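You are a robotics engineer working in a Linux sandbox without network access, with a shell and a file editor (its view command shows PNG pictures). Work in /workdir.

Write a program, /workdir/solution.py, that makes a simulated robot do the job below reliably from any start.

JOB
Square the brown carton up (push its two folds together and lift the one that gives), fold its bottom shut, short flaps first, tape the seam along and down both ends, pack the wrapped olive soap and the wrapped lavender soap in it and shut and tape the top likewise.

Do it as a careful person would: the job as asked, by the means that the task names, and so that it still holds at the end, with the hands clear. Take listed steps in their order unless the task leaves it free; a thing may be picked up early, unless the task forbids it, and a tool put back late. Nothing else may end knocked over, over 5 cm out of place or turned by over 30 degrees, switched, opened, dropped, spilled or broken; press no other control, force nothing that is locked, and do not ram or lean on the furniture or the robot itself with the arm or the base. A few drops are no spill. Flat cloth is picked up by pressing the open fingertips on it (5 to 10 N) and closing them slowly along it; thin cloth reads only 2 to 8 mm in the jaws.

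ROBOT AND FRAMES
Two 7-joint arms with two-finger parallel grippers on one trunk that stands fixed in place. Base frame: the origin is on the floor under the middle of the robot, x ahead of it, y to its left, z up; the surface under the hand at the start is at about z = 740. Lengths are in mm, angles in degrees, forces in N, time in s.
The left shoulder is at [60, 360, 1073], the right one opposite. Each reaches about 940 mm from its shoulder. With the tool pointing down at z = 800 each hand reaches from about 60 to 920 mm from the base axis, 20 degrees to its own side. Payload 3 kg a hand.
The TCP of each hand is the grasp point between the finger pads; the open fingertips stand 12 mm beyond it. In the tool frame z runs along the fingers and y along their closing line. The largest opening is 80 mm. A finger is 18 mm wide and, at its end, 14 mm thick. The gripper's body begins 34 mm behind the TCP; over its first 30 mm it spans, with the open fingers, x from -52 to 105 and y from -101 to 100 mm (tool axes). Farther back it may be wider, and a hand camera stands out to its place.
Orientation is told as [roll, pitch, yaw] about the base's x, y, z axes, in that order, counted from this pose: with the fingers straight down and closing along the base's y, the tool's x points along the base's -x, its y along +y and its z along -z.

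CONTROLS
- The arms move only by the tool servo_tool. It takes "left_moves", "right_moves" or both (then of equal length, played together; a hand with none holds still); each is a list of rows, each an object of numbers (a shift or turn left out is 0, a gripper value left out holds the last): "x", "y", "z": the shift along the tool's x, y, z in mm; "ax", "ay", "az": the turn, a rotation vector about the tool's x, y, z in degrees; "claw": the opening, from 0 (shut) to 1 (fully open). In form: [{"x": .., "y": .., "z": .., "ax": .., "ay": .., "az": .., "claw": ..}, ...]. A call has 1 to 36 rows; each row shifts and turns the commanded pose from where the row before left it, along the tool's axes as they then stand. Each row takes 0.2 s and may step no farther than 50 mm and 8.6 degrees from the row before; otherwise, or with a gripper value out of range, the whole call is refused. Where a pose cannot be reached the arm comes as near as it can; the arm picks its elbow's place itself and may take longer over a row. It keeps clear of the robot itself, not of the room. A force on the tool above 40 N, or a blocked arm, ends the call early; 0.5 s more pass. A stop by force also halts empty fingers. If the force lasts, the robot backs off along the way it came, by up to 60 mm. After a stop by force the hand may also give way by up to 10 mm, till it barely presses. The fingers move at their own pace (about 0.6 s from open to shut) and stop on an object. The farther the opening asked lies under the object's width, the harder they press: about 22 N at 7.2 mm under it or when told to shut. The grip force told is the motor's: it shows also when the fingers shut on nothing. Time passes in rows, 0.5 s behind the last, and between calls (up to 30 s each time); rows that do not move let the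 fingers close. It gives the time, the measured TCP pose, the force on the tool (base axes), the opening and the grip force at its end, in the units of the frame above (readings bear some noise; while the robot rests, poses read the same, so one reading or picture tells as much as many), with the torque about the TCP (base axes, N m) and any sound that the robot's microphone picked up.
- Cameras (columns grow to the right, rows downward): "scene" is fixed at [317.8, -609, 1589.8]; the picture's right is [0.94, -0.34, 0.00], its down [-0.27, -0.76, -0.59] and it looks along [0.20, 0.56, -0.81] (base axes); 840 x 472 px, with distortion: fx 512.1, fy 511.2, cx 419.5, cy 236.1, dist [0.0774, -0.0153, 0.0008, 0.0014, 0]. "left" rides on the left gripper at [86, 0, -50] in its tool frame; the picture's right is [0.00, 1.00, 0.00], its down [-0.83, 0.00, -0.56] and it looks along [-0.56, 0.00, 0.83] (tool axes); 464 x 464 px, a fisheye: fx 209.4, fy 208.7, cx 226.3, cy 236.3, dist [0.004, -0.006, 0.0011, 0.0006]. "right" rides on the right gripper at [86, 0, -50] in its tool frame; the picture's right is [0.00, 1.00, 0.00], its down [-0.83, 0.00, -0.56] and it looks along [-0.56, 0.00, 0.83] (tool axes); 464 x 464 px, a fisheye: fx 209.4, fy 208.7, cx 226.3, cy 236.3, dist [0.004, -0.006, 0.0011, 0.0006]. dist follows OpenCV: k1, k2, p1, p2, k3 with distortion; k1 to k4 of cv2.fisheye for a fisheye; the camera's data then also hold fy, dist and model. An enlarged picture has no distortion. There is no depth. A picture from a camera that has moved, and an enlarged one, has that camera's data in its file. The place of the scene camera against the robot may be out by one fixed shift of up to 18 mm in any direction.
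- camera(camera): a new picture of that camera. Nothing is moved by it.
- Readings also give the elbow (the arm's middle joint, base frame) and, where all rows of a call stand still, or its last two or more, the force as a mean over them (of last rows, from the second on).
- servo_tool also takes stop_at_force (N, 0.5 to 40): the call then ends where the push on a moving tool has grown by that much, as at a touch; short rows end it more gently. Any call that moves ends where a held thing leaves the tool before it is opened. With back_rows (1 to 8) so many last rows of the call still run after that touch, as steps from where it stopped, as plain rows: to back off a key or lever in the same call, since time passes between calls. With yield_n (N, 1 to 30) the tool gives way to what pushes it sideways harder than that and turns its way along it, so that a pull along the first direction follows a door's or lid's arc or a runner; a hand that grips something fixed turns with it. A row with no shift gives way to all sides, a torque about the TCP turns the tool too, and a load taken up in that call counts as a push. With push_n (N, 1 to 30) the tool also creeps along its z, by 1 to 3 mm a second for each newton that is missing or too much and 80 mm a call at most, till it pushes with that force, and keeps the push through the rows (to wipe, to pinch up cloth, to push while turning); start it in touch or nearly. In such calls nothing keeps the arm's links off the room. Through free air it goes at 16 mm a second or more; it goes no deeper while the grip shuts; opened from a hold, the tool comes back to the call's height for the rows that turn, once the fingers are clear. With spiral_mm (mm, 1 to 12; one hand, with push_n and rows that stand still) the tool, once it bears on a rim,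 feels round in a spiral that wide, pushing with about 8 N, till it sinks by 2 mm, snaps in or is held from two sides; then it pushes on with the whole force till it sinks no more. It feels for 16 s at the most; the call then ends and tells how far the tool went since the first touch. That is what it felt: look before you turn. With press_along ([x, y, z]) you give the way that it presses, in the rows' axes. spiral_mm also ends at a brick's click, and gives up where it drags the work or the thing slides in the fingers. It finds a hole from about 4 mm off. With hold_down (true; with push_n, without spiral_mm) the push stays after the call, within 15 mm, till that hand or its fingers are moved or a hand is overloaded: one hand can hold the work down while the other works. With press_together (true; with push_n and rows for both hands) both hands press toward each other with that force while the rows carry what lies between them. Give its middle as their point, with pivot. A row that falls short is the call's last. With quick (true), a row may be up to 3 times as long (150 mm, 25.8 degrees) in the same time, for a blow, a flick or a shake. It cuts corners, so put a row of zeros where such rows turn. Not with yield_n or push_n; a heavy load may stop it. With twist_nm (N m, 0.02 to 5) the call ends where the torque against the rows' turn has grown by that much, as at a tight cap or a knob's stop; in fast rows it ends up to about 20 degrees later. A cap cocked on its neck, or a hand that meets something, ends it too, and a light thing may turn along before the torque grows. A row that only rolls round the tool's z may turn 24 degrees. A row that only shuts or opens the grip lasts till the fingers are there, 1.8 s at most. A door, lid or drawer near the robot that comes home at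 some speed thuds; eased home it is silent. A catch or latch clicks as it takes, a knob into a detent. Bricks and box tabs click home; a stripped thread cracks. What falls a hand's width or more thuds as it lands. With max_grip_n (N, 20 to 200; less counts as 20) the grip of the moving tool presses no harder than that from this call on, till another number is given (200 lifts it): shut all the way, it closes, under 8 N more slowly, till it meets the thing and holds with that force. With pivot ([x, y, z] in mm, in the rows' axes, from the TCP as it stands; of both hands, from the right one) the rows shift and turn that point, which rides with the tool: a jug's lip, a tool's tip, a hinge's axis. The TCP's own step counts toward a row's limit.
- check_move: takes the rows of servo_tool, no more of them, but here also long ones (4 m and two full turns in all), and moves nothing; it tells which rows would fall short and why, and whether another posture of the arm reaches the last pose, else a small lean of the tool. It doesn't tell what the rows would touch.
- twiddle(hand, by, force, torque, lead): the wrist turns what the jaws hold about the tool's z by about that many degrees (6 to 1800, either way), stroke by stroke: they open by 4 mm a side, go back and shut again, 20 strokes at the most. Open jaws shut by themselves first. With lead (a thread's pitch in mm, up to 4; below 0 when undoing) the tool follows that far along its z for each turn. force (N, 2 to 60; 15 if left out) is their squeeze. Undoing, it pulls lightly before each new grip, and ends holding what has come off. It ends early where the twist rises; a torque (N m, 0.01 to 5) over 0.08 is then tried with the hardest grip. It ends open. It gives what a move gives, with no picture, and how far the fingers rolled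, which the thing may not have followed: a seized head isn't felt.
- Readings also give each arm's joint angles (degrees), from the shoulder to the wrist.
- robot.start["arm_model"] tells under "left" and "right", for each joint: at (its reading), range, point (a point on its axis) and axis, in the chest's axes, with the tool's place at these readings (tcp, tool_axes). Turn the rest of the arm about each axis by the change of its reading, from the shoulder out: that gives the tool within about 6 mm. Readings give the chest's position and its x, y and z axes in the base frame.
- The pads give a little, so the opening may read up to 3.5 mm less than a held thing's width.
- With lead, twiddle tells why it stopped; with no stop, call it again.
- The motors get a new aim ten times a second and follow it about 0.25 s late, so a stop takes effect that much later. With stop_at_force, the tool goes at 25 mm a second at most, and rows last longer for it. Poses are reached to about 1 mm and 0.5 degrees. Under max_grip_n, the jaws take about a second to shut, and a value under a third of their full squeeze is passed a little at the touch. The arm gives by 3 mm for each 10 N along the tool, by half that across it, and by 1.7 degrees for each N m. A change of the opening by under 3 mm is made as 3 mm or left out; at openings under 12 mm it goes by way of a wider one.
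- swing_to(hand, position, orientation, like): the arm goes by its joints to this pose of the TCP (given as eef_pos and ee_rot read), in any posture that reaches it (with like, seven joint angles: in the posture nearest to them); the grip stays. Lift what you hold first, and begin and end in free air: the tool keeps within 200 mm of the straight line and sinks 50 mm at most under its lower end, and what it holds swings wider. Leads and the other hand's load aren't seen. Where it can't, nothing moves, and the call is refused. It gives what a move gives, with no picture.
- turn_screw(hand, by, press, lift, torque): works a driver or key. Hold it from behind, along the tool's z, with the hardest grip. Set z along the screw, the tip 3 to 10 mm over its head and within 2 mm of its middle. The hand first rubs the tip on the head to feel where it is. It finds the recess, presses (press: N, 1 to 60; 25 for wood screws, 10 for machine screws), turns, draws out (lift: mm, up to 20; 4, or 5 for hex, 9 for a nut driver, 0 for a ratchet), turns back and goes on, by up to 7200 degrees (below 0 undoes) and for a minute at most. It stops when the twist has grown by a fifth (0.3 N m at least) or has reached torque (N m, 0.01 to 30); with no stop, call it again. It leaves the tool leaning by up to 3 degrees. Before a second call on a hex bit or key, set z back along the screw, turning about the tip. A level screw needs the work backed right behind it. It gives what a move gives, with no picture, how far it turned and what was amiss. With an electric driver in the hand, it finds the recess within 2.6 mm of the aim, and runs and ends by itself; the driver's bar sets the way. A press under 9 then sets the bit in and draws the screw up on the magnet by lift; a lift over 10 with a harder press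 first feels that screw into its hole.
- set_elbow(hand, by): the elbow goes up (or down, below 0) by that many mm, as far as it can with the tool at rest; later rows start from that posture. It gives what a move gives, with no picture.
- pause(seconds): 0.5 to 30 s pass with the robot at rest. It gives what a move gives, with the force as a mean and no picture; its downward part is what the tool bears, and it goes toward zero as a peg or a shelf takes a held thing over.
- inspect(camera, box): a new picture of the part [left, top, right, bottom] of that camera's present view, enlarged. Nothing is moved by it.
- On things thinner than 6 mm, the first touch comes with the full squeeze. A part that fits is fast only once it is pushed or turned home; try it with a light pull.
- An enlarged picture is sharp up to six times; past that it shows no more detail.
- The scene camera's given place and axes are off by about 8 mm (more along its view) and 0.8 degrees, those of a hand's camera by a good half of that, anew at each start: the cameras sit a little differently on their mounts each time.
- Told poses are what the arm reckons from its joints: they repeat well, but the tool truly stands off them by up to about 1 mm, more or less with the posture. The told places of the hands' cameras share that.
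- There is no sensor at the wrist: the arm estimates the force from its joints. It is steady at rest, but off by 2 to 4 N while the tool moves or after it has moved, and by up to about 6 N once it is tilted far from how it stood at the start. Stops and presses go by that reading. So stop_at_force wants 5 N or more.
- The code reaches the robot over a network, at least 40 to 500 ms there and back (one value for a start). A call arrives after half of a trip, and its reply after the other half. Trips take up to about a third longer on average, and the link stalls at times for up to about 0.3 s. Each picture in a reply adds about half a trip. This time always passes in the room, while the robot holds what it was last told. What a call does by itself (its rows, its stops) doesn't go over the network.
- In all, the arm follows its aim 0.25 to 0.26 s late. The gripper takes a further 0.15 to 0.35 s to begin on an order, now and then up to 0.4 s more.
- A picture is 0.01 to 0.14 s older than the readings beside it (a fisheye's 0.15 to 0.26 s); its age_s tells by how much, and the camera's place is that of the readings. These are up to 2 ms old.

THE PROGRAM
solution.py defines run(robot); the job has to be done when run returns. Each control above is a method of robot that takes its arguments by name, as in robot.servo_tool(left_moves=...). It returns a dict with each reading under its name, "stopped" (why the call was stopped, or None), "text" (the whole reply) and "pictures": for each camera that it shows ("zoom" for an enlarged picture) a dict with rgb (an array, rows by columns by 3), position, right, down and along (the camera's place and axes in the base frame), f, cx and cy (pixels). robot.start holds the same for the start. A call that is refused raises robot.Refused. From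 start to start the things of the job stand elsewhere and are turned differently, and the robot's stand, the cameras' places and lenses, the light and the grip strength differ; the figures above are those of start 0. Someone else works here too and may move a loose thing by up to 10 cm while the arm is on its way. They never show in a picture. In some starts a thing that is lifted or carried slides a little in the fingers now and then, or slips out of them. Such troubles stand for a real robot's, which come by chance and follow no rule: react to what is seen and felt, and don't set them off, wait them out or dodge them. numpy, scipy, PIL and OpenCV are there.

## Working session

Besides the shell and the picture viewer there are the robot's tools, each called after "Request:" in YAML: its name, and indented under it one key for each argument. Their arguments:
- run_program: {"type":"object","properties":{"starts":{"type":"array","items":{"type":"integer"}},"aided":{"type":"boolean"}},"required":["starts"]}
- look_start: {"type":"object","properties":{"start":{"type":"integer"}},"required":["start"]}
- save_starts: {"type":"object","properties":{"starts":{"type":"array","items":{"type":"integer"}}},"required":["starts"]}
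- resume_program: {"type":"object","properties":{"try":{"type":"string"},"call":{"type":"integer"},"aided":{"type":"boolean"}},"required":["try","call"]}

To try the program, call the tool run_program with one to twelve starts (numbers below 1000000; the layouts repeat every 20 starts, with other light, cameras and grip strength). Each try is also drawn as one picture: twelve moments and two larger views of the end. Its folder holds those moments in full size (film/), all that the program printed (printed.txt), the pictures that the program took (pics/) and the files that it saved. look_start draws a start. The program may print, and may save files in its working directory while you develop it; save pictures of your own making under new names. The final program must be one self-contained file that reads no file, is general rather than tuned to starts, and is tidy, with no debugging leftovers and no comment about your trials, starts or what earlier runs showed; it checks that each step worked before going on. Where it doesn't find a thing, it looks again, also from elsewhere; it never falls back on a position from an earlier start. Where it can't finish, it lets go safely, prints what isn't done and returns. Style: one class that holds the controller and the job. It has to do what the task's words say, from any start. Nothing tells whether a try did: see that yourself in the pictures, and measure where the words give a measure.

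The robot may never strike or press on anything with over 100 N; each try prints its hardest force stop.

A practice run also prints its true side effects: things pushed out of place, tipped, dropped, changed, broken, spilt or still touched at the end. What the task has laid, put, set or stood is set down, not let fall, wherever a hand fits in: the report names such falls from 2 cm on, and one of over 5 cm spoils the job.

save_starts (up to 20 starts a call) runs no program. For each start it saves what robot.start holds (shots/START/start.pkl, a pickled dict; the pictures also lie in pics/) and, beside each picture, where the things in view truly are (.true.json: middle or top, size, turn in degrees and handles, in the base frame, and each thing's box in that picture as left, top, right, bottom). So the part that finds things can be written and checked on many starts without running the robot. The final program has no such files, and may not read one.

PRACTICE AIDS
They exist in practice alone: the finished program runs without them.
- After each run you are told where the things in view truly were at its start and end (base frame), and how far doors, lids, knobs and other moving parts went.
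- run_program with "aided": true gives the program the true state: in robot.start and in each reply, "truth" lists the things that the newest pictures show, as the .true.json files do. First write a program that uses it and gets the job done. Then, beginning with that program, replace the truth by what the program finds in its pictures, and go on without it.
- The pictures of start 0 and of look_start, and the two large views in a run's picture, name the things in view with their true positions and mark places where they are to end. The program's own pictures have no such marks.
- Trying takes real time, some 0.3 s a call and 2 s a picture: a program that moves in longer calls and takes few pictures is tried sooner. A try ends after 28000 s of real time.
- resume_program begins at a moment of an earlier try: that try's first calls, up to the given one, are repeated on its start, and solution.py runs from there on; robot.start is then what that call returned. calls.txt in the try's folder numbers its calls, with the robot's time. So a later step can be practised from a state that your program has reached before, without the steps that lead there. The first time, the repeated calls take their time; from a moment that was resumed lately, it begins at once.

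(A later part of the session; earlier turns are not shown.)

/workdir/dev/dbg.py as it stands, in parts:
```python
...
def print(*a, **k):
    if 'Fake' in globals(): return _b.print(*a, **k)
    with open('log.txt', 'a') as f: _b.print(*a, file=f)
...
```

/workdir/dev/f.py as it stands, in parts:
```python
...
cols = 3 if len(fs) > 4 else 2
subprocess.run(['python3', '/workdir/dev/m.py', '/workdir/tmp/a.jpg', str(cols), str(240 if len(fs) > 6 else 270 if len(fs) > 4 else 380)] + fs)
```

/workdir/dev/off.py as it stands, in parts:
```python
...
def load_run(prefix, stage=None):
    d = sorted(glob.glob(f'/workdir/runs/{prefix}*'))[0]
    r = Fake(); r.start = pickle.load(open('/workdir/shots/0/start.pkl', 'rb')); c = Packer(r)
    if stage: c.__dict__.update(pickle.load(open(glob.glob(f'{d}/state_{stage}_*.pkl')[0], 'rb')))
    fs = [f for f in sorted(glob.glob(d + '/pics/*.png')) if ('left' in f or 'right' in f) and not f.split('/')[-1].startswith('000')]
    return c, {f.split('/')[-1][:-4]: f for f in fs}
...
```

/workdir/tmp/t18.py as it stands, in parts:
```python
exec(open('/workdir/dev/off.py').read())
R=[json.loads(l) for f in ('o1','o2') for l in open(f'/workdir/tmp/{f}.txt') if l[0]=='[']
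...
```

Request:
run_program:
  starts: [120,121,122,123,124,125,126,127,128,129,130,131]

```text
start 120: the program ran to its end; ended at 783 s after 426 calls; force stops 0; side effects: none; picture: runs/079_start120/film.png
truly, at the start (base frame, mm): brown carton middle [425.0, -111.0, 742.0], turned -85.0 degrees; wrapped olive soap middle [424.0, 80.0, 760.0], turned 91.0 degrees; brown carton inside top [381.0, -115.0, 818.0], turned -85.0 degrees; wrapped lavender soap middle [569.0, 50.0, 760.0], turned -17.0 degrees; brown carton back top flap middle [527.0, -252.0, 751.0], turned to 0.0 degrees (shut 90.0, open 0.0); brown carton right top flap middle [527.0, -287.0, 744.0], turned to -0.0 degrees (shut 90.0, open 0.0); brown carton back wall middle [439.0, -260.0, 751.0], turned to 178.0 degrees (shut 90.0, open 0.0); brown carton right wall middle [442.0, -295.0, 744.0], turned to 2.0 degrees (shut 90.0, open 0.0); brown carton left top flap middle [507.0, -68.0, 748.0], turned to 0.0 degrees (shut 90.0, open 0.0); brown carton front top flap middle [514.0, -103.0, 742.0], turned to 0.0 degrees (shut 90.0, open 0.0); brown carton back bottom flap middle [350.0, -268.0, 751.0], turned to 0.0 degrees (shut 90.0, open 0.0); brown carton left wall middle [422.0, -76.0, 748.0], turned to 2.0 degrees (shut 90.0, open 0.0); brown carton right bottom flap middle [358.0, -303.0, 744.0], turned to -0.0 degrees (shut 90.0, open 0.0); brown carton left bottom flap middle [338.0, -83.0, 748.0], turned to 0.0 degrees (shut 90.0, open 0.0); brown carton front bottom flap middle [337.0, -119.0, 742.0], turned to 0.0 degrees (shut 90.0, open 0.0); red tape gun middle [539.0, -586.0, 769.0], turned 10.0 degrees
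truly, at the end (base frame, mm): brown carton middle [575.0, 34.0, 792.0], turned -175.0 degrees; brown carton right top flap middle [492.0, 104.0, 839.0], turned to 90.0 degrees (shut 90.0, open 0.0); brown carton left top flap middle [639.0, 117.0, 839.0], turned to 90.0 degrees (shut 90.0, open 0.0); brown carton front top flap middle [571.0, 72.0, 843.0], turned to 90.3 degrees (shut 90.0, open 0.0); brown carton right wall middle [454.0, 100.0, 792.0], turned to 88.3 degrees (shut 90.0, open 0.0); brown carton back top flap middle [559.0, 149.0, 843.0], turned to 90.3 degrees (shut 90.0, open 0.0); brown carton left wall middle [677.0, 121.0, 792.0], turned to 88.3 degrees (shut 90.0, open 0.0); brown carton back wall middle [556.0, 187.0, 792.0], turned to 91.7 degrees (shut 90.0, open 0.0)
truly, parts that move: brown carton back top flap turns from 90 (shut) to 0 (open) degrees: 0 at the start, -83.4 to 90.3 on the way, 90.3 at the end; brown carton right top flap turns from 90 (shut) to 0 (open) degrees: -0 at the start, -0 to 165.1 on the way, 90 at the end; brown carton back wall turns from 90 (shut) to 0 (open) degrees: 178 at the start, 45 to 178 on the way, 91.7 at the end; brown carton right wall turns from 90 (shut) to 0 (open) degrees: 2 at the start, 2 to 135 on the way, 88.3 at the end; brown carton left top flap turns from 90 (shut) to 0 (open) degrees: 0 at the start, 0 to 169.4 on the way, 90 at the end; brown carton front top flap turns from 90 (shut) to 0 (open) degrees: 0 at the start, -81.2 to 90.3 on the way, 90.3 at the end; brown carton back bottom flap turns from 90 (shut) to 0 (open) degrees: 0 at the start, -83.3 to 90.3 on the way, 90 at the end; brown carton left wall turns from 90 (shut) to 0 (open) degrees: 2 at the start, 2 to 135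 on the way, 88.3 at the end
The carton is packed and taped shut.

start 121: the program ran to its end; ended at 814 s after 439 calls; force stops 0; side effects: none; picture: runs/079_start121/film.png
truly, at the start (base frame, mm): brown carton middle [647.0, -207.0, 742.0], turned 110.0 degrees; wrapped olive soap middle [586.0, 151.0, 760.0], turned 123.0 degrees; brown carton inside top [689.0, -192.0, 818.0], turned 110.0 degrees; wrapped lavender soap middle [733.0, 171.0, 760.0], turned 41.0 degrees; brown carton left top flap middle [579.0, -269.0, 748.0], turned to 0.0 degrees (shut 90.0, open 0.0); brown carton front top flap middle [564.0, -238.0, 742.0], turned to 0.0 degrees (shut 90.0, open 0.0); brown carton left wall middle [659.0, -240.0, 748.0], turned to 2.0 degrees (shut 90.0, open 0.0); brown carton back top flap middle [513.0, -97.0, 751.0], turned to 0.0 degrees (shut 90.0, open 0.0); brown carton right top flap middle [504.0, -62.0, 744.0], turned to -0.0 degrees (shut 90.0, open 0.0); brown carton left bottom flap middle [739.0, -212.0, 748.0], turned to 0.0 degrees (shut 90.0, open 0.0); brown carton back wall middle [596.0, -66.0, 751.0], turned to 178.0 degrees (shut 90.0, open 0.0); brown carton front bottom flap middle [731.0, -177.0, 742.0], turned to 0.0 degrees (shut 90.0, open 0.0); red tape gun middle [689.0, -536.0, 769.0], turned 10.0 degrees; brown carton right wall middle [584.0, -33.0, 744.0], turned to 2.0 degrees (shut 90.0, open 0.0); brown carton back bottom flap middle [680.0, -36.0, 751.0], turned to 0.0 degrees (shut 90.0, open 0.0)
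truly, at the end (base frame, mm): brown carton middle [581.0, 32.0, 792.0], turned -175.0 degrees; brown carton left top flap middle [646.0, 114.0, 839.0], turned to 90.0 degrees (shut 90.0, open 0.0); brown carton right top flap middle [499.0, 103.0, 839.0], turned to 90.0 degrees (shut 90.0, open 0.0); brown carton back top flap middle [567.0, 147.0, 843.0], turned to 90.3 degrees (shut 90.0, open 0.0); brown carton left wall middle [684.0, 118.0, 792.0], turned to 88.5 degrees (shut 90.0, open 0.0); brown carton front top flap middle [578.0, 70.0, 843.0], turned to 90.3 degrees (shut 90.0, open 0.0); brown carton right wall middle [461.0, 99.0, 792.0], turned to 88.5 degrees (shut 90.0, open 0.0); brown carton back wall middle [564.0, 185.0, 792.0], turned to 91.5 degrees (shut 90.0, open 0.0); brown carton front bottom flap middle [578.0, 70.0, 742.0], turned to 90.0 degrees (shut 90.0, open 0.0)
truly, parts that move: brown carton left top flap turns from 90 (shut) to 0 (open) degrees: 0 at the start, 0 to 163.2 on the way, 90 at the end; brown carton front top flap turns from 90 (shut) to 0 (open) degrees: 0 at the start, -80.7 to 90.3 on the way, 90.3 at the end; brown carton left wall turns from 90 (shut) to 0 (open) degrees: 2 at the start, 2 to 135 on the way, 88.5 at the end; brown carton back top flap turns from 90 (shut) to 0 (open) degrees: 0 at the start, -82.5 to 90.3 on the way, 90.3 at the end; brown carton right top flap turns from 90 (shut) to 0 (open) degrees: -0 at the start, -0.1 to 169.1 on the way, 90 at the end; brown carton left bottom flap turns from 90 (shut) to 0 (open) degrees: 0 at the start, 0 to 166.6 on the way, 89.7 at the end; brown carton back wall turns from 90 (shut) to 0 (open) degrees: 178 at the start, 45 to 178 on the way, 91.5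 at the end; brown carton front bottom flap turns from 90 (shut) to 0 (open) degrees: 0 at the start, -82.3 to 90.3 on the way, 90 at the end
Trying again, as the fingers lose the soap.
The carton is packed and taped shut.

start 122: the program ran to its end; ended at 2601 s after 1515 calls; force stops 0; side effects: none; picture: runs/079_start122/film.png
truly, at the start (base frame, mm): brown carton middle [429.0, -122.0, 742.0], turned -79.0 degrees; wrapped olive soap middle [454.0, 96.0, 760.0], turned -77.0 degrees; brown carton inside top [385.0, -130.0, 818.0], turned -79.0 degrees; wrapped lavender soap middle [667.0, 69.0, 760.0], turned -112.0 degrees; brown carton back wall middle [458.0, -269.0, 751.0], turned to 178.0 degrees (shut 90.0, open 0.0); brown carton right wall middle [465.0, -303.0, 744.0], turned to 2.0 degrees (shut 90.0, open 0.0); brown carton back bottom flap middle [371.0, -286.0, 751.0], turned to 0.0 degrees (shut 90.0, open 0.0); brown carton back top flap middle [545.0, -252.0, 751.0], turned to 0.0 degrees (shut 90.0, open 0.0); brown carton right bottom flap middle [381.0, -319.0, 744.0], turned to -0.0 degrees (shut 90.0, open 0.0); brown carton right top flap middle [548.0, -287.0, 744.0], turned to -0.0 degrees (shut 90.0, open 0.0); brown carton left top flap middle [506.0, -71.0, 748.0], turned to 0.0 degrees (shut 90.0, open 0.0); brown carton front bottom flap middle [342.0, -139.0, 742.0], turned to 0.0 degrees (shut 90.0, open 0.0); brown carton front top flap middle [516.0, -104.0, 742.0], turned to 0.0 degrees (shut 90.0, open 0.0); brown carton left wall middle [422.0, -87.0, 748.0], turned to 2.0 degrees (shut 90.0, open 0.0); brown carton left bottom flap middle [339.0, -103.0, 748.0], turned to 0.0 degrees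 (shut 90.0, open 0.0); red tape gun middle [589.0, -586.0, 769.0], turned 10.0 degrees
truly, at the end (base frame, mm): brown carton middle [572.0, 33.0, 792.0], turned -175.0 degrees; brown carton right top flap middle [489.0, 104.0, 839.0], turned to 90.0 degrees (shut 90.0, open 0.0); brown carton left top flap middle [636.0, 116.0, 839.0], turned to 90.0 degrees (shut 90.0, open 0.0); brown carton front top flap middle [569.0, 71.0, 843.0], turned to 90.3 degrees (shut 90.0, open 0.0); brown carton back top flap middle [557.0, 148.0, 843.0], turned to 90.3 degrees (shut 90.0, open 0.0); brown carton right wall middle [452.0, 99.0, 792.0], turned to 88.4 degrees (shut 90.0, open 0.0); brown carton left wall middle [674.0, 120.0, 792.0], turned to 88.4 degrees (shut 90.0, open 0.0); brown carton back wall middle [554.0, 186.0, 792.0], turned to 91.6 degrees (shut 90.0, open 0.0)
truly, parts that move: brown carton back wall turns from 90 (shut) to 0 (open) degrees: 178 at the start, 45.2 to 178 on the way, 91.6 at the end; brown carton right wall turns from 90 (shut) to 0 (open) degrees: 2 at the start, 2 to 134.8 on the way, 88.4 at the end; brown carton back bottom flap turns from 90 (shut) to 0 (open) degrees: 0 at the start, -82.1 to 90.3 on the way, 90 at the end; brown carton back top flap turns from 90 (shut) to 0 (open) degrees: 0 at the start, -82.5 to 90.3 on the way, 90.3 at the end; brown carton right bottom flap turns from 90 (shut) to 0 (open) degrees: -0 at the start, -0 to 167 on the way, 89.7 at the end; brown carton right top flap turns from 90 (shut) to 0 (open) degrees: -0 at the start, -0 to 165.8 on the way, 90 at the end; brown carton left top flap turns from 90 (shut) to 0 (open) degrees: 0 at the start, 0 to 169.7 on the way, 90 at the end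; brown carton front bottom flap turns from 90 (shut) to 0 (open) degrees: 0 at the start, -82 to 90.3 on the way, 90 at the end
Trying again, as the fingers do not get to the fallen gun.
Trying again, as the fingers do not get to the fallen gun.
Trying again, as the fingers do not get to the fallen gun.
Trying again, as the fingers do not get to the fallen gun.
Trying again, as the fingers do not get to the fallen gun.
Trying again, as the fingers do not get to the fallen gun.
Trying again, as the fingers do not get to the fallen gun.
Trying again, as the gun has slid in the fingers.
The carton is packed and taped shut.

start 123: the program ran to its end; ended at 902 s after 401 calls; force stops 0; side effects: none; picture: runs/079_start123/film.png
truly, at the start (base frame, mm): brown carton middle [635.0, -75.0, 742.0], turned -90.0 degrees; wrapped olive soap middle [596.0, 251.0, 760.0], turned 125.0 degrees; brown carton inside top [590.0, -75.0, 818.0], turned -90.0 degrees; wrapped lavender soap middle [749.0, 149.0, 760.0], turned -112.0 degrees; brown carton back bottom flap middle [546.0, -225.0, 751.0], turned to 0.0 degrees (shut 90.0, open 0.0); brown carton right bottom flap middle [550.0, -260.0, 744.0], turned to -0.0 degrees (shut 90.0, open 0.0); brown carton back wall middle [635.0, -225.0, 751.0], turned to 178.0 degrees (shut 90.0, open 0.0); brown carton right wall middle [635.0, -260.0, 744.0], turned to 2.0 degrees (shut 90.0, open 0.0); brown carton front bottom flap middle [546.0, -75.0, 742.0], turned to 0.0 degrees (shut 90.0, open 0.0); brown carton left bottom flap middle [550.0, -40.0, 748.0], turned to 0.0 degrees (shut 90.0, open 0.0); brown carton left wall middle [635.0, -40.0, 748.0], turned to 2.0 degrees (shut 90.0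, open 0.0); brown carton back top flap middle [724.0, -225.0, 751.0], turned to 0.0 degrees (shut 90.0, open 0.0); brown carton right top flap middle [720.0, -260.0, 744.0], turned to -0.0 degrees (shut 90.0, open 0.0); brown carton left top flap middle [720.0, -40.0, 748.0], turned to 0.0 degrees (shut 90.0, open 0.0); brown carton front top flap middle [724.0, -75.0, 742.0], turned to 0.0 degrees (shut 90.0, open 0.0); red tape gun middle [689.0, -486.0, 769.0], turned 10.0 degrees
truly, at the end (base frame, mm): brown carton middle [581.0, 37.0, 792.0], turned -175.0 degrees; brown carton left top flap middle [645.0, 118.0, 839.0], turned to 90.0 degrees (shut 90.0, open 0.0); brown carton right top flap middle [498.0, 108.0, 839.0], turned to 90.0 degrees (shut 90.0, open 0.0); brown carton back top flap middle [565.0, 152.0, 843.0], turned to 90.3 degrees (shut 90.0, open 0.0); brown carton left wall middle [683.0, 123.0, 792.0], turned to 87.7 degrees (shut 90.0, open 0.0); brown carton front top flap middle [577.0, 75.0, 843.0], turned to 90.3 degrees (shut 90.0, open 0.0); brown carton right wall middle [460.0, 104.0, 792.0], turned to 87.7 degrees (shut 90.0, open 0.0); brown carton back wall middle [562.0, 190.0, 792.0], turned to 92.3 degrees (shut 90.0, open 0.0); brown carton front bottom flap middle [577.0, 75.0, 742.0], turned to 90.0 degrees (shut 90.0, open 0.0)
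truly, parts that move: brown carton back bottom flap turns from 90 (shut) to 0 (open) degrees: 0 at the start, -81.7 to 90.3 on the way, 90 at the end; brown carton right bottom flap turns from 90 (shut) to 0 (open) degrees: -0 at the start, -0 to 168.7 on the way, 89.7 at the end; brown carton back wall turns from 90 (shut) to 0 (open) degrees: 178 at the start, 45.2 to 178 on the way, 92.3 at the end; brown carton right wall turns from 90 (shut) to 0 (open) degrees: 2 at the start, 2 to 134.8 on the way, 87.7 at the end; brown carton front bottom flap turns from 90 (shut) to 0 (open) degrees: 0 at the start, -82.2 to 90.3 on the way, 90 at the end; brown carton left bottom flap turns from 90 (shut) to 0 (open) degrees: 0 at the start, 0 to 162.3 on the way, 89.7 at the end; brown carton left wall turns from 90 (shut) to 0 (open) degrees: 2 at the start, 2 to 134.8 on the way, 87.7 at the end; brown carton back top flap turns from 90 (shut) to 0 (open) degrees: 0 at the start, -83.2 to 90.3 on the way, 90.3 at the end
Trying again, as the left hand does not get through.
The carton is packed and taped shut.

start 124: the program ran to its end; ended at 1099 s after 483 calls; force stops 0; side effects: none; picture: runs/079_start124/film.png
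truly, at the start (base frame, mm): brown carton middle [674.0, -240.0, 742.0], turned -96.0 degrees; wrapped olive soap middle [557.0, 168.0, 760.0], turned -151.0 degrees; brown carton inside top [630.0, -235.0, 818.0], turned -96.0 degrees; wrapped lavender soap middle [591.0, 14.0, 760.0], turned 161.0 degrees; brown carton back bottom flap middle [570.0, -380.0, 751.0], turned to 0.0 degrees (shut 90.0, open 0.0); brown carton front bottom flap middle [586.0, -231.0, 742.0], turned to 0.0 degrees (shut 90.0, open 0.0); brown carton right bottom flap middle [570.0, -415.0, 744.0], turned to -0.0 degrees (shut 90.0, open 0.0); brown carton left bottom flap middle [594.0, -196.0, 748.0], turned to 0.0 degrees (shut 90.0, open 0.0); brown carton back wall middle [658.0, -389.0, 751.0], turned to 178.0 degrees (shut 90.0, open 0.0); brown carton right wall middle [654.0, -424.0, 744.0], turned to 2.0 degrees (shut 90.0, open 0.0); brown carton left wall middle [678.0, -205.0, 748.0], turned to 2.0 degrees (shut 90.0, open 0.0); brown carton back top flap middle [747.0, -399.0, 751.0], turned to 0.0 degrees (shut 90.0, open 0.0)
truly, at the end (base frame, mm): brown carton middle [569.0, 34.0, 792.0], turned -175.0 degrees; brown carton left top flap middle [632.0, 115.0, 839.0], turned to 90.0 degrees (shut 90.0, open 0.0); brown carton right top flap middle [485.0, 105.0, 839.0], turned to 90.0 degrees (shut 90.0, open 0.0); brown carton back top flap middle [552.0, 148.0, 843.0], turned to 90.3 degrees (shut 90.0, open 0.0); brown carton front top flap middle [565.0, 72.0, 843.0], turned to 90.3 degrees (shut 90.0, open 0.0); brown carton left wall middle [670.0, 120.0, 792.0], turned to 87.4 degrees (shut 90.0, open 0.0); brown carton right wall middle [447.0, 100.0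, 792.0], turned to 87.4 degrees (shut 90.0, open 0.0); brown carton back wall middle [549.0, 186.0, 792.0], turned to 92.6 degrees (shut 90.0, open 0.0)
truly, parts that move: brown carton back bottom flap turns from 90 (shut) to 0 (open) degrees: 0 at the start, -82.3 to 90.3 on the way, 90 at the end; brown carton front bottom flap turns from 90 (shut) to 0 (open) degrees: 0 at the start, -80.6 to 90.3 on the way, 90 at the end; brown carton right bottom flap turns from 90 (shut) to 0 (open) degrees: -0 at the start, -0 to 169 on the way, 89.7 at the end; brown carton left bottom flap turns from 90 (shut) to 0 (open) degrees: 0 at the start, 0 to 167.5 on the way, 89.7 at the end; brown carton back wall turns from 90 (shut) to 0 (open) degrees: 178 at the start, 45.2 to 178 on the way, 92.6 at the end; brown carton right wall turns from 90 (shut) to 0 (open) degrees: 2 at the start, 2 to 134.8 on the way, 87.4 at the end; brown carton left wall turns from 90 (shut) to 0 (open) degrees: 2 at the start, 2 to 134.8 on the way, 87.4 at the end; brown carton back top flap turns from 90 (shut) to 0 (open) degrees: 0 at the start, -82.4 to 90.3 on the way, 90.3 at the end
Trying again, as the gun has slid in the fingers.
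The carton is packed and taped shut.

start 125: the program ran to its end; ended at 712 s after 380 calls; force stops 0; side effects: none; picture: runs/079_start125/film.png
truly, at the start (base frame, mm): brown carton middle [481.0, 44.0, 742.0], turned -102.0 degrees; wrapped olive soap middle [489.0, 227.0, 760.0], turned 164.0 degrees; brown carton inside top [438.0, 54.0, 818.0], turned -102.0 degrees; wrapped lavender soap middle [676.0, 146.0, 760.0], turned 125.0 degrees; brown carton back top flap middle [535.0, -121.0, 751.0], turned to 0.0 degrees (shut 90.0, open 0.0); brown carton right top flap middle [524.0, -155.0, 744.0], turned to -0.0 degrees (shut 90.0, open 0.0); brown carton back wall middle [449.0, -102.0, 751.0], turned to 178.0 degrees (shut 90.0, open 0.0); brown carton right wall middle [441.0, -137.0, 744.0], turned to 2.0 degrees (shut 90.0, open 0.0); brown carton front top flap middle [568.0, 25.0, 742.0], turned to 0.0 degrees (shut 90.0, open 0.0); brown carton left top flap middle [572.0, 60.0, 748.0], turned to 0.0 degrees (shut 90.0, open 0.0); brown carton back bottom flap middle [362.0, -83.0, 751.0], turned to 0.0 degrees (shut 90.0, open 0.0); brown carton left wall middle [489.0, 79.0, 748.0], turned to 2.0 degrees (shut 90.0, open 0.0); brown carton right bottom flap middle [358.0, -118.0, 744.0], turned to -0.0 degrees (shut 90.0, open 0.0); brown carton front bottom flap middle [394.0, 64.0, 742.0], turned to 0.0 degrees (shut 90.0, open 0.0); brown carton left bottom flap middle [406.0, 97.0, 748.0], turned to 0.0 degrees (shut 90.0, open 0.0); leaflet middle [939.0, -96.0, 873.0], turned -93.0 degrees
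truly, at the end (base frame, mm): brown carton middle [574.0, 31.0, 792.0], turned -174.0 degrees; brown carton left top flap middle [638.0, 114.0, 839.0], turned to 90.0 degrees (shut 90.0, open 0.0); brown carton right top flap middle [491.0, 100.0, 839.0], turned to 90.0 degrees (shut 90.0, open 0.0); brown carton back top flap middle [558.0, 145.0, 843.0], turned to 90.3 degrees (shut 90.0, open 0.0); brown carton front top flap middle [570.0, 69.0, 843.0], turned to 90.3 degrees (shut 90.0, open 0.0); brown carton left wall middle [675.0, 119.0, 792.0], turned to 88.5 degrees (shut 90.0, open 0.0); brown carton right wall middle [453.0, 96.0, 792.0], turned to 88.5 degrees (shut 90.0, open 0.0); brown carton back wall middle [554.0, 183.0, 792.0], turned to 91.5 degrees (shut 90.0, open 0.0); brown carton front bottom flap middle [570.0, 69.0, 742.0], turned to 90.0 degrees (shut 90.0, open 0.0); leaflet middle [939.0, -96.0, 873.0], turned -93.0 degrees
truly, parts that move: brown carton back top flap turns from 90 (shut) to 0 (open) degrees: 0 at the start, -82.6 to 90.3 on the way, 90.3 at the end; brown carton right top flap turns from 90 (shut) to 0 (open) degrees: -0 at the start, -0 to 168.6 on the way, 90 at the end; brown carton back wall turns from 90 (shut) to 0 (open) degrees: 178 at the start, 45.2 to 178 on the way, 91.5 at the end; brown carton right wall turns from 90 (shut) to 0 (open) degrees: 2 at the start, 2 to 134.8 on the way, 88.5 at the end; brown carton front top flap turns from 90 (shut) to 0 (open) degrees: 0 at the start, -79.8 to 90.3 on the way, 90.3 at the end; brown carton left top flap turns from 90 (shut) to 0 (open) degrees: 0 at the start, 0 to 164.5 on the way, 90 at the end; brown carton back bottom flap turns from 90 (shut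) to 0 (open) degrees: 0 at the start, -80.5 to 90.3 on the way, 90 at the end; brown carton left wall turns from 90 (shut) to 0 (open) degrees: 2 at the start, 2 to 134.8 on the way, 88.5 at the end
The carton is packed and taped shut.

start 126: the program ran to its end; ended at 1173 s after 654 calls; force stops 1, the hardest at 40 N; side effects: none; picture: runs/079_start126/film.png
truly, at the start (base frame, mm): brown carton middle [649.0, -23.0, 742.0], turned -90.0 degrees; wrapped olive soap middle [513.0, 224.0, 760.0], turned -121.0 degrees; brown carton inside top [604.0, -23.0, 818.0], turned -90.0 degrees; wrapped lavender soap middle [751.0, 187.0, 760.0], turned 110.0 degrees; brown carton back bottom flap middle [560.0, -173.0, 751.0], turned to 0.0 degrees (shut 90.0, open 0.0); brown carton right bottom flap middle [564.0, -208.0, 744.0], turned to -0.0 degrees (shut 90.0, open 0.0); brown carton back wall middle [649.0, -173.0, 751.0], turned to 178.0 degrees (shut 90.0, open 0.0); brown carton right wall middle [649.0, -208.0, 744.0], turned to 2.0 degrees (shut 90.0, open 0.0); brown carton right top flap middle [734.0, -208.0, 744.0], turned to -0.0 degrees (shut 90.0, open 0.0); brown carton back top flap middle [738.0, -173.0, 751.0], turned to 0.0 degrees (shut 90.0, open 0.0); brown carton front bottom flap middle [560.0, -23.0, 742.0], turned to 0.0 degrees (shut 90.0, open 0.0); brown carton left bottom flap middle [564.0, 12.0, 748.0], turned to 0.0 degrees (shut 90.0, open 0.0); brown carton left wall middle [649.0, 12.0, 748.0], turned to 2.0 degrees (shut 90.0, open 0.0); red tape gun middle [689.0, -486.0, 769.0], turned 10.0 degrees; brown carton front top flap middle [738.0, -23.0, 742.0], turned to 0.0 degrees (shut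 90.0, open 0.0); brown carton left top flap middle [734.0, 12.0, 748.0], turned to 0.0 degrees (shut 90.0, open 0.0)
truly, at the end (base frame, mm): brown carton middle [578.0, 32.0, 792.0], turned -176.0 degrees; brown carton left top flap middle [644.0, 113.0, 839.0], turned to 90.0 degrees (shut 90.0, open 0.0); brown carton right top flap middle [497.0, 104.0, 839.0], turned to 90.0 degrees (shut 90.0, open 0.0); brown carton back top flap middle [565.0, 147.0, 843.0], turned to 90.3 degrees (shut 90.0, open 0.0); brown carton left wall middle [682.0, 116.0, 792.0], turned to 88.3 degrees (shut 90.0, open 0.0); brown carton front top flap middle [575.0, 70.0, 843.0], turned to 90.3 degrees (shut 90.0, open 0.0); brown carton right wall middle [459.0, 101.0, 792.0], turned to 88.3 degrees (shut 90.0, open 0.0); brown carton back wall middle [563.0, 185.0, 792.0], turned to 91.7 degrees (shut 90.0, open 0.0); brown carton front bottom flap middle [575.0, 70.0, 742.0], turned to 90.0 degrees (shut 90.0, open 0.0)
truly, parts that move: brown carton back bottom flap turns from 90 (shut) to 0 (open) degrees: 0 at the start, -81.7 to 90.3 on the way, 90 at the end; brown carton right bottom flap turns from 90 (shut) to 0 (open) degrees: -0 at the start, -0 to 169.3 on the way, 89.7 at the end; brown carton back wall turns from 90 (shut) to 0 (open) degrees: 178 at the start, 45.3 to 178 on the way, 91.7 at the end; brown carton right wall turns from 90 (shut) to 0 (open) degrees: 2 at the start, 2 to 134.7 on the way, 88.3 at the end; brown carton right top flap turns from 90 (shut) to 0 (open) degrees: -0 at the start, -0 to 169.4 on the way, 90 at the end; brown carton back top flap turns from 90 (shut) to 0 (open) degrees: 0 at the start, -83.2 to 90.3 on the way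, 90.3 at the end; brown carton front bottom flap turns from 90 (shut) to 0 (open) degrees: 0 at the start, -81.8 to 90.3 on the way, 90 at the end; brown carton left bottom flap turns from 90 (shut) to 0 (open) degrees: 0 at the start, 0 to 168.1 on the way, 89.7 at the end
Trying again, as the right hand does not get through.
Trying again, as the fingers lose the soap.
Trying again, as the fingers lose the soap.
Trying again, as the left hand does not get through.
Trying again, as the fingers lose the soap.
Trying again, as the gun has slid in the fingers.
The carton is packed and taped shut.

start 127: the program ran to its end; ended at 864 s after 424 calls; force stops 0; side effects: none; picture: runs/079_start127/film.png
truly, at the start (base frame, mm): brown carton middle [588.0, -140.0, 742.0], turned -61.0 degrees; wrapped olive soap middle [394.0, 98.0, 760.0], turned -108.0 degrees; brown carton inside top [549.0, -162.0, 818.0], turned -61.0 degrees; wrapped lavender soap middle [564.0, 72.0, 760.0], turned -34.0 degrees; brown carton back bottom flap middle [583.0, -314.0, 751.0], turned to 0.0 degrees (shut 90.0, open 0.0); brown carton back wall middle [661.0, -271.0, 751.0], turned to 178.0 degrees (shut 90.0, open 0.0); brown carton right bottom flap middle [604.0, -343.0, 744.0], turned to -0.0 degrees (shut 90.0, open 0.0); brown carton right wall middle [678.0, -302.0, 744.0], turned to 2.0 degrees (shut 90.0, open 0.0); brown carton front bottom flap middle [510.0, -183.0, 742.0], turned to 0.0 degrees (shut 90.0, open 0.0); brown carton left bottom flap middle [496.0, -151.0, 748.0], turned to 0.0 degrees (shut 90.0, open 0.0); brown carton back top flap middle [738.0, -228.0, 751.0], turned to 0.0 degrees (shut 90.0, open 0.0); brown carton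 left wall middle [571.0, -109.0, 748.0], turned to 2.0 degrees (shut 90.0, open 0.0); brown carton right top flap middle [752.0, -260.0, 744.0], turned to -0.0 degrees (shut 90.0, open 0.0); brown carton left top flap middle [645.0, -68.0, 748.0], turned to 0.0 degrees (shut 90.0, open 0.0); brown carton front top flap middle [665.0, -97.0, 742.0], turned to 0.0 degrees (shut 90.0, open 0.0); red tape gun middle [539.0, -586.0, 769.0], turned 10.0 degrees
truly, at the end (base frame, mm): brown carton middle [572.0, 28.0, 792.0], turned -174.0 degrees; brown carton right top flap middle [489.0, 96.0, 839.0], turned to 90.0 degrees (shut 90.0, open 0.0); brown carton left top flap middle [636.0, 112.0, 839.0], turned to 90.0 degrees (shut 90.0, open 0.0); brown carton front top flap middle [568.0, 66.0, 843.0], turned to 90.3 degrees (shut 90.0, open 0.0); brown carton back top flap middle [557.0, 142.0, 843.0], turned to 90.3 degrees (shut 90.0, open 0.0); brown carton left wall middle [674.0, 117.0, 792.0], turned to 89.1 degrees (shut 90.0, open 0.0); brown carton right wall middle [451.0, 91.0, 792.0], turned to 89.1 degrees (shut 90.0, open 0.0); brown carton back wall middle [553.0, 180.0, 792.0], turned to 90.9 degrees (shut 90.0, open 0.0); leaflet middle [900.0, -111.0, 873.0], turned -81.0 degrees
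truly, parts that move: brown carton back bottom flap turns from 90 (shut) to 0 (open) degrees: 0 at the start, -81.6 to 90.3 on the way, 90 at the end; brown carton back wall turns from 90 (shut) to 0 (open) degrees: 178 at the start, 45.1 to 178 on the way, 90.9 at the end; brown carton right bottom flap turns from 90 (shut) to 0 (open) degrees: -0 at the start, -0 to 169.2 on the way, 89.7 at the end; brown carton right wall turns from 90 (shut) to 0 (open) degrees: 2 at the start, 2 to 134.9 on the way, 89.1 at the end; brown carton front bottom flap turns from 90 (shut) to 0 (open) degrees: 0 at the start, -80.9 to 90.3 on the way, 90 at the end; brown carton left bottom flap turns from 90 (shut) to 0 (open) degrees: 0 at the start, 0 to 163.8 on the way, 89.7 at the end; brown carton back top flap turns from 90 (shut) to 0 (open) degrees: 0 at the start, -83.5 to 90.3 on the way, 90.3 at the end; brown carton left wall turns from 90 (shut) to 0 (open) degrees: 2 at the start, 2 to 134.9 on the way, 89.1 at the end
Trying again, as the flaps are not held down.
The carton is packed and taped shut.

start 128: the program ran to its end; ended at 1002 s after 504 calls; force stops 2, the hardest at 40 N; side effects: none; picture: runs/079_start128/film.png
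truly, at the start (base frame, mm): brown carton middle [482.0, -224.0, 742.0], turned -104.0 degrees; wrapped olive soap middle [336.0, 56.0, 760.0], turned -75.0 degrees; brown carton inside top [438.0, -214.0, 818.0], turned -104.0 degrees; wrapped lavender soap middle [468.0, 101.0, 760.0], turned -117.0 degrees; brown carton back top flap middle [533.0, -391.0, 751.0], turned to 0.0 degrees (shut 90.0, open 0.0); brown carton back wall middle [446.0, -370.0, 751.0], turned to 178.0 degrees (shut 90.0, open 0.0); red tape gun middle [489.0, -636.0, 769.0], turned 10.0 degrees; leaflet middle [794.0, -300.0, 873.0], turned -90.0 degrees; brown carton front top flap middle [568.0, -245.0, 742.0], turned to 0.0 degrees (shut 90.0, open 0.0); brown carton back bottom flap middle [360.0, -349.0, 751.0], turned to 0.0 degrees (shut 90.0, open 0.0); brown carton left top flap middle [573.0, -210.0, 748.0], turned to 0.0 degrees (shut 90.0, open 0.0); brown carton left wall middle [490.0, -190.0, 748.0], turned to 2.0 degrees (shut 90.0, open 0.0); brown carton front bottom flap middle [395.0, -203.0, 742.0], turned to 0.0 degrees (shut 90.0, open 0.0); brown carton left bottom flap middle [408.0, -170.0, 748.0], turned to 0.0 degrees (shut 90.0, open 0.0)
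truly, at the end (base frame, mm): brown carton middle [577.0, 31.0, 792.0], turned -175.0 degrees; brown carton left top flap middle [641.0, 111.0, 839.0], turned to 90.0 degrees (shut 90.0, open 0.0); brown carton right top flap middle [493.0, 102.0, 839.0], turned to 90.0 degrees (shut 90.0, open 0.0); brown carton front top flap middle [574.0, 69.0, 843.0], turned to 90.3 degrees (shut 90.0, open 0.0); brown carton left wall middle [679.0, 116.0, 792.0], turned to 87.4 degrees (shut 90.0, open 0.0); brown carton right wall middle [456.0, 98.0, 792.0], turned to 87.4 degrees (shut 90.0, open 0.0); brown carton back top flap middle [561.0, 145.0, 843.0], turned to 90.3 degrees (shut 90.0, open 0.0); brown carton back wall middle [558.0, 183.0, 792.0], turned to 92.6 degrees (shut 90.0, open 0.0)
truly, parts that move: brown carton back top flap turns from 90 (shut) to 0 (open) degrees: 0 at the start, -83 to 90.3 on the way, 90.3 at the end; brown carton back wall turns from 90 (shut) to 0 (open) degrees: 178 at the start, 45.1 to 178 on the way, 92.6 at the end; brown carton front top flap turns from 90 (shut) to 0 (open) degrees: 0 at the start, -80.4 to 90.3 on the way, 90.3 at the end; brown carton back bottom flap turns from 90 (shut) to 0 (open) degrees: 0 at the start, -81.8 to 90.3 on the way, 90 at the end; brown carton left top flap turns from 90 (shut) to 0 (open) degrees: 0 at the start, 0 to 170.2 on the way, 90 at the end; brown carton left wall turns from 90 (shut) to 0 (open) degrees: 2 at the start, 2 to 134.9 on the way, 87.4 at the end; brown carton front bottom flap turns from 90 (shut) to 0 (open) degrees: 0 at the start, -81.1 to 90.3 on the way, 90 at the end; brown carton left bottom flap turns from 90 (shut) to 0 (open) degrees: 0 at the start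, 0 to 169 on the way, 89.7 at the end
Trying again, as the right hand does not get through.
The carton is packed and taped shut.

start 129: the program ran to its end; ended at 887 s after 412 calls; force stops 0; side effects: none; picture: runs/079_start129/film.png
truly, at the start (base frame, mm): wrapped olive soap middle [302.0, 89.0, 760.0], turned 90.0 degrees; brown carton inside top [526.0, 21.0, 818.0], turned -118.0 degrees; wrapped lavender soap middle [476.0, 214.0, 760.0], turned 121.0 degrees; brown carton back wall middle [495.0, -133.0, 751.0], turned to 178.0 degrees (shut 90.0, open 0.0); brown carton right wall middle [479.0, -164.0, 744.0], turned to 2.0 degrees (shut 90.0, open 0.0); brown carton back top flap middle [574.0, -174.0, 751.0], turned to 0.0 degrees (shut 90.0, open 0.0); brown carton right top flap middle [554.0, -203.0, 744.0], turned to -0.0 degrees (shut 90.0, open 0.0); brown carton back bottom flap middle [417.0, -91.0, 751.0], turned to 0.0 degrees (shut 90.0, open 0.0); brown carton right bottom flap middle [404.0, -124.0, 744.0], turned to -0.0 degrees (shut 90.0, open 0.0); brown carton left bottom flap middle [506.0, 71.0, 748.0], turned to 0.0 degrees (shut 90.0, open 0.0); brown carton front top flap middle [644.0, -42.0, 742.0], turned to 0.0 degrees (shut 90.0, open 0.0); brown carton left wall middle [582.0, 31.0, 748.0], turned to 2.0 degrees (shut 90.0, open 0.0); brown carton front bottom flap middle [487.0, 41.0, 742.0], turned to 0.0 degrees (shut 90.0, open 0.0); brown carton left top flap middle [657.0, -9.0, 748.0], turned to 0.0 degrees (shut 90.0, open 0.0); leaflet middle [833.0, -186.0, 873.0], turned -101.0 degrees; red tape gun middle [489.0, -536.0, 769.0], turned 10.0 degrees
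truly, at the end (base frame, mm): brown carton middle [571.0, 31.0, 792.0], turned -175.0 degrees; brown carton right top flap middle [487.0, 102.0, 839.0], turned to 90.0 degrees (shut 90.0, open 0.0); brown carton left top flap middle [634.0, 112.0, 839.0], turned to 90.0 degrees (shut 90.0, open 0.0); brown carton front top flap middle [568.0, 69.0, 843.0], turned to 90.3 degrees (shut 90.0, open 0.0); brown carton right wall middle [449.0, 97.0, 792.0], turned to 87.4 degrees (shut 90.0, open 0.0); brown carton back top flap middle [554.0, 145.0, 843.0], turned to 90.3 degrees (shut 90.0, open 0.0); brown carton left wall middle [672.0, 117.0, 792.0], turned to 87.4 degrees (shut 90.0, open 0.0); brown carton back wall middle [551.0, 183.0, 792.0], turned to 92.6 degrees (shut 90.0, open 0.0)
truly, parts that move: brown carton back wall turns from 90 (shut) to 0 (open) degrees: 178 at the start, 45 to 178 on the way, 92.6 at the end; brown carton right wall turns from 90 (shut) to 0 (open) degrees: 2 at the start, 2 to 135 on the way, 87.4 at the end; brown carton back top flap turns from 90 (shut) to 0 (open) degrees: 0 at the start, -82.7 to 90.3 on the way, 90.3 at the end; brown carton right top flap turns from 90 (shut) to 0 (open) degrees: -0 at the start, -0 to 165.8 on the way, 90 at the end; brown carton back bottom flap turns from 90 (shut) to 0 (open) degrees: 0 at the start, -81.9 to 90.3 on the way, 90 at the end; brown carton right bottom flap turns from 90 (shut) to 0 (open) degrees: -0 at the start, -0 to 169.1 on the way, 89.7 at the end; brown carton left bottom flap turns from 90 (shut) to 0 (open) degrees: 0 at the start, 0 to 163.2 on the way, 89.7 at the end; brown carton front top flap turns from 90 (shut) to 0 (open) degrees: 0 at the start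, -81.8 to 90.3 on the way, 90.3 at the end
Trying again, as the long flaps do not fold in.
The carton is packed and taped shut.

start 130: the program ran to its end; ended at 795 s after 421 calls; force stops 0; side effects: none; picture: runs/079_start130/film.png
truly, at the start (base frame, mm): brown carton middle [629.0, -208.0, 742.0], turned -24.0 degrees; wrapped olive soap middle [597.0, 107.0, 760.0], turned -73.0 degrees; brown carton inside top [611.0, -249.0, 818.0], turned -24.0 degrees; wrapped lavender soap middle [708.0, 37.0, 760.0], turned -80.0 degrees; brown carton left bottom flap middle [563.0, -272.0, 748.0], turned to 0.0 degrees (shut 90.0, open 0.0); brown carton front bottom flap middle [593.0, -289.0, 742.0], turned to 0.0 degrees (shut 90.0, open 0.0); brown carton left top flap middle [631.0, -116.0, 748.0], turned to 0.0 degrees (shut 90.0, open 0.0); brown carton back bottom flap middle [730.0, -350.0, 751.0], turned to 0.0 degrees (shut 90.0, open 0.0); brown carton front top flap middle [665.0, -127.0, 742.0], turned to 0.0 degrees (shut 90.0, open 0.0); brown carton left wall middle [597.0, -194.0, 748.0], turned to 2.0 degrees (shut 90.0, open 0.0); brown carton right bottom flap middle [764.0, -361.0, 744.0], turned to -0.0 degrees (shut 90.0, open 0.0); brown carton back wall middle [766.0, -269.0, 751.0], turned to 178.0 degrees (shut 90.0, open 0.0); red tape gun middle [689.0, -636.0, 769.0], turned 10.0 degrees; brown carton back top flap middle [802.0, -188.0, 751.0], turned to 0.0 degrees (shut 90.0, open 0.0)
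truly, at the end (base frame, mm): brown carton middle [580.0, 37.0, 792.0], turned -175.0 degrees; brown carton right top flap middle [497.0, 108.0, 839.0], turned to 90.0 degrees (shut 90.0, open 0.0); brown carton left top flap middle [644.0, 119.0, 839.0], turned to 90.0 degrees (shut 90.0, open 0.0); brown carton front top flap middle [577.0, 75.0, 843.0], turned to 90.3 degrees (shut 90.0, open 0.0); brown carton right wall middle [460.0, 103.0, 792.0], turned to 88.1 degrees (shut 90.0, open 0.0); brown carton back top flap middle [565.0, 152.0, 843.0], turned to 90.3 degrees (shut 90.0, open 0.0); brown carton left wall middle [682.0, 124.0, 792.0], turned to 88.1 degrees (shut 90.0, open 0.0); brown carton back wall middle [562.0, 190.0, 792.0], turned to 91.9 degrees (shut 90.0, open 0.0)
truly, parts that move: brown carton left bottom flap turns from 90 (shut) to 0 (open) degrees: 0 at the start, 0 to 167.9 on the way, 89.7 at the end; brown carton front bottom flap turns from 90 (shut) to 0 (open) degrees: 0 at the start, -80.8 to 90.3 on the way, 90 at the end; brown carton left top flap turns from 90 (shut) to 0 (open) degrees: 0 at the start, 0 to 167.4 on the way, 90 at the end; brown carton back bottom flap turns from 90 (shut) to 0 (open) degrees: 0 at the start, -80.6 to 90.3 on the way, 90 at the end; brown carton front top flap turns from 90 (shut) to 0 (open) degrees: 0 at the start, -81.3 to 90.3 on the way, 90.3 at the end; brown carton left wall turns from 90 (shut) to 0 (open) degrees: 2 at the start, 2 to 135 on the way, 88.1 at the end; brown carton right bottom flap turns from 90 (shut) to 0 (open) degrees: -0 at the start, -0 to 166.9 on the way, 89.7 at the end; brown carton back wall turns from 90 (shut) to 0 (open) degrees: 178 at the start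, 45 to 178 on the way, 91.9 at the end
The carton is packed and taped shut.

start 131: the program ran to its end; ended at 1205 s after 546 calls; force stops 0; side effects: none; picture: runs/079_start131/film.png
truly, at the start (base frame, mm): brown carton middle [703.0, -47.0, 742.0], turned -85.0 degrees; wrapped olive soap middle [524.0, 220.0, 760.0], turned 8.0 degrees; brown carton inside top [659.0, -51.0, 818.0], turned -85.0 degrees; wrapped lavender soap middle [729.0, 239.0, 760.0], turned 95.0 degrees; brown carton back bottom flap middle [627.0, -204.0, 751.0], turned to 0.0 degrees (shut 90.0, open 0.0); brown carton front bottom flap middle [615.0, -54.0, 742.0], turned to 0.0 degrees (shut 90.0, open 0.0); brown carton left bottom flap middle [616.0, -19.0, 748.0], turned to 0.0 degrees (shut 90.0, open 0.0); brown carton right bottom flap middle [633.0, -238.0, 744.0], turned to -0.0 degrees (shut 90.0, open 0.0); brown carton back wall middle [715.0, -196.0, 751.0], turned to 178.0 degrees (shut 90.0, open 0.0); brown carton left wall middle [700.0, -12.0, 748.0], turned to 2.0 degrees (shut 90.0, open 0.0); brown carton right wall middle [718.0, -232.0, 744.0], turned to 2.0 degrees (shut 90.0, open 0.0); brown carton back top flap middle [804.0, -189.0, 751.0], turned to 0.0 degrees (shut 90.0, open 0.0); brown carton front top flap middle [792.0, -40.0, 742.0], turned to 0.0 degrees (shut 90.0, open 0.0); brown carton left top flap middle [785.0, -5.0, 748.0], turned to 0.0 degrees (shut 90.0, open 0.0); brown carton right top flap middle [803.0, -225.0, 744.0], turned to -0.0 degrees (shut 90.0, open 0.0); leaflet middle [960.0, -31.0, 873.0], turned -80.0 degrees
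truly, at the end (base frame, mm): brown carton middle [573.0, 34.0, 792.0], turned -176.0 degrees; brown carton left top flap middle [638.0, 115.0, 839.0], turned to 90.1 degrees (shut 90.0, open 0.0); brown carton right top flap middle [491.0, 107.0, 839.0], turned to 90.7 degrees (shut 90.0, open 0.0); brown carton back top flap middle [558.0, 149.0, 843.0], turned to 90.3 degrees (shut 90.0, open 0.0); brown carton left wall middle [676.0, 119.0, 792.0], turned to 87.4 degrees (shut 90.0, open 0.0); brown carton right wall middle [453.0, 102.0, 792.0], turned to 87.4 degrees (shut 90.0, open 0.0); brown carton front top flap middle [570.0, 73.0, 843.0], turned to 90.3 degrees (shut 90.0, open 0.0); brown carton back wall middle [555.0, 187.0, 792.0], turned to 92.6 degrees (shut 90.0, open 0.0); brown carton front bottom flap middle [570.0, 73.0, 742.0], turned to 90.0 degrees (shut 90.0, open 0.0); leaflet middle [960.0, -31.0, 873.0], turned -80.0 degrees
truly, parts that move: brown carton back bottom flap turns from 90 (shut) to 0 (open) degrees: 0 at the start, -80.1 to 90.3 on the way, 90 at the end; brown carton front bottom flap turns from 90 (shut) to 0 (open) degrees: 0 at the start, -81.6 to 90.3 on the way, 90 at the end; brown carton left bottom flap turns from 90 (shut) to 0 (open) degrees: 0 at the start, 0 to 164.9 on the way, 89.7 at the end; brown carton right bottom flap turns from 90 (shut) to 0 (open) degrees: -0 at the start, -0 to 169.2 on the way, 89.7 at the end; brown carton back wall turns from 90 (shut) to 0 (open) degrees: 178 at the start, 45.3 to 178 on the way, 92.6 at the end; brown carton left wall turns from 90 (shut) to 0 (open) degrees: 2 at the start, 2 to 134.7 on the way, 87.4 at the end; brown carton right wall turns from 90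 (shut) to 0 (open) degrees: 2 at the start, 2 to 134.7 on the way, 87.4 at the end; brown carton back top flap turns from 90 (shut) to 0 (open) degrees: 0 at the start, -81.8 to 90.3 on the way, 90.3 at the end
Trying again, as the right hand does not get through.
Trying again, as the fingers lose the soap.
The carton is packed and taped shut.
```

```bash
cd /workdir; ls runs/079_start122 runs/079_start122/film; python3 -c "
import cv2; print(cv2.imread('runs/079_start122/film.png').shape)"
cat > dev/endv.py <<'E'
"""endv.py RUN: the two hand views of each tape check, cropped about the carton"""
exec(open('/workdir/dev/off.py').read())
rows=[]
for d in sorted(glob.glob(f'/workdir/runs/{sys.argv[1]}_start*')):
    fs=[f for f in sorted(glob.glob(d+'/pics/*.png'),key=lambda f:int(f.split('/')[-1].split('_')[0]))][-2:]
    ims=[cv2.resize(cv2.imread(f)[70:310,110:350],(300,300),interpolation=cv2.INTER_CUBIC) for f in fs]
    im=np.hstack(ims); cv2.putText(im,d.split('start')[-1],(5,25),0,0.8,(0,255,255),2); rows.append(im)
while len(rows)%3: rows.append(rows[0]*0)
cv2.imwrite('/workdir/tmp/a.jpg',np.vstack([np.hstack(rows[i:i+3]) for i in range(0,len(rows),3)]))
E
python3 dev/endv.py 079
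```

```text
runs/079_start122:
calls.txt
film
film.png
pics
printed.txt
solution.py

runs/079_start122/film:
00_0s.png
01_45s.png
02_130s.png
03_211s.png
04_405s.png
05_630s.png
06_873s.png
07_1076s.png
08_1468s.png
09_1808s.png
10_2353s.png
11_2601s.png
(1000, 1280, 3)
```

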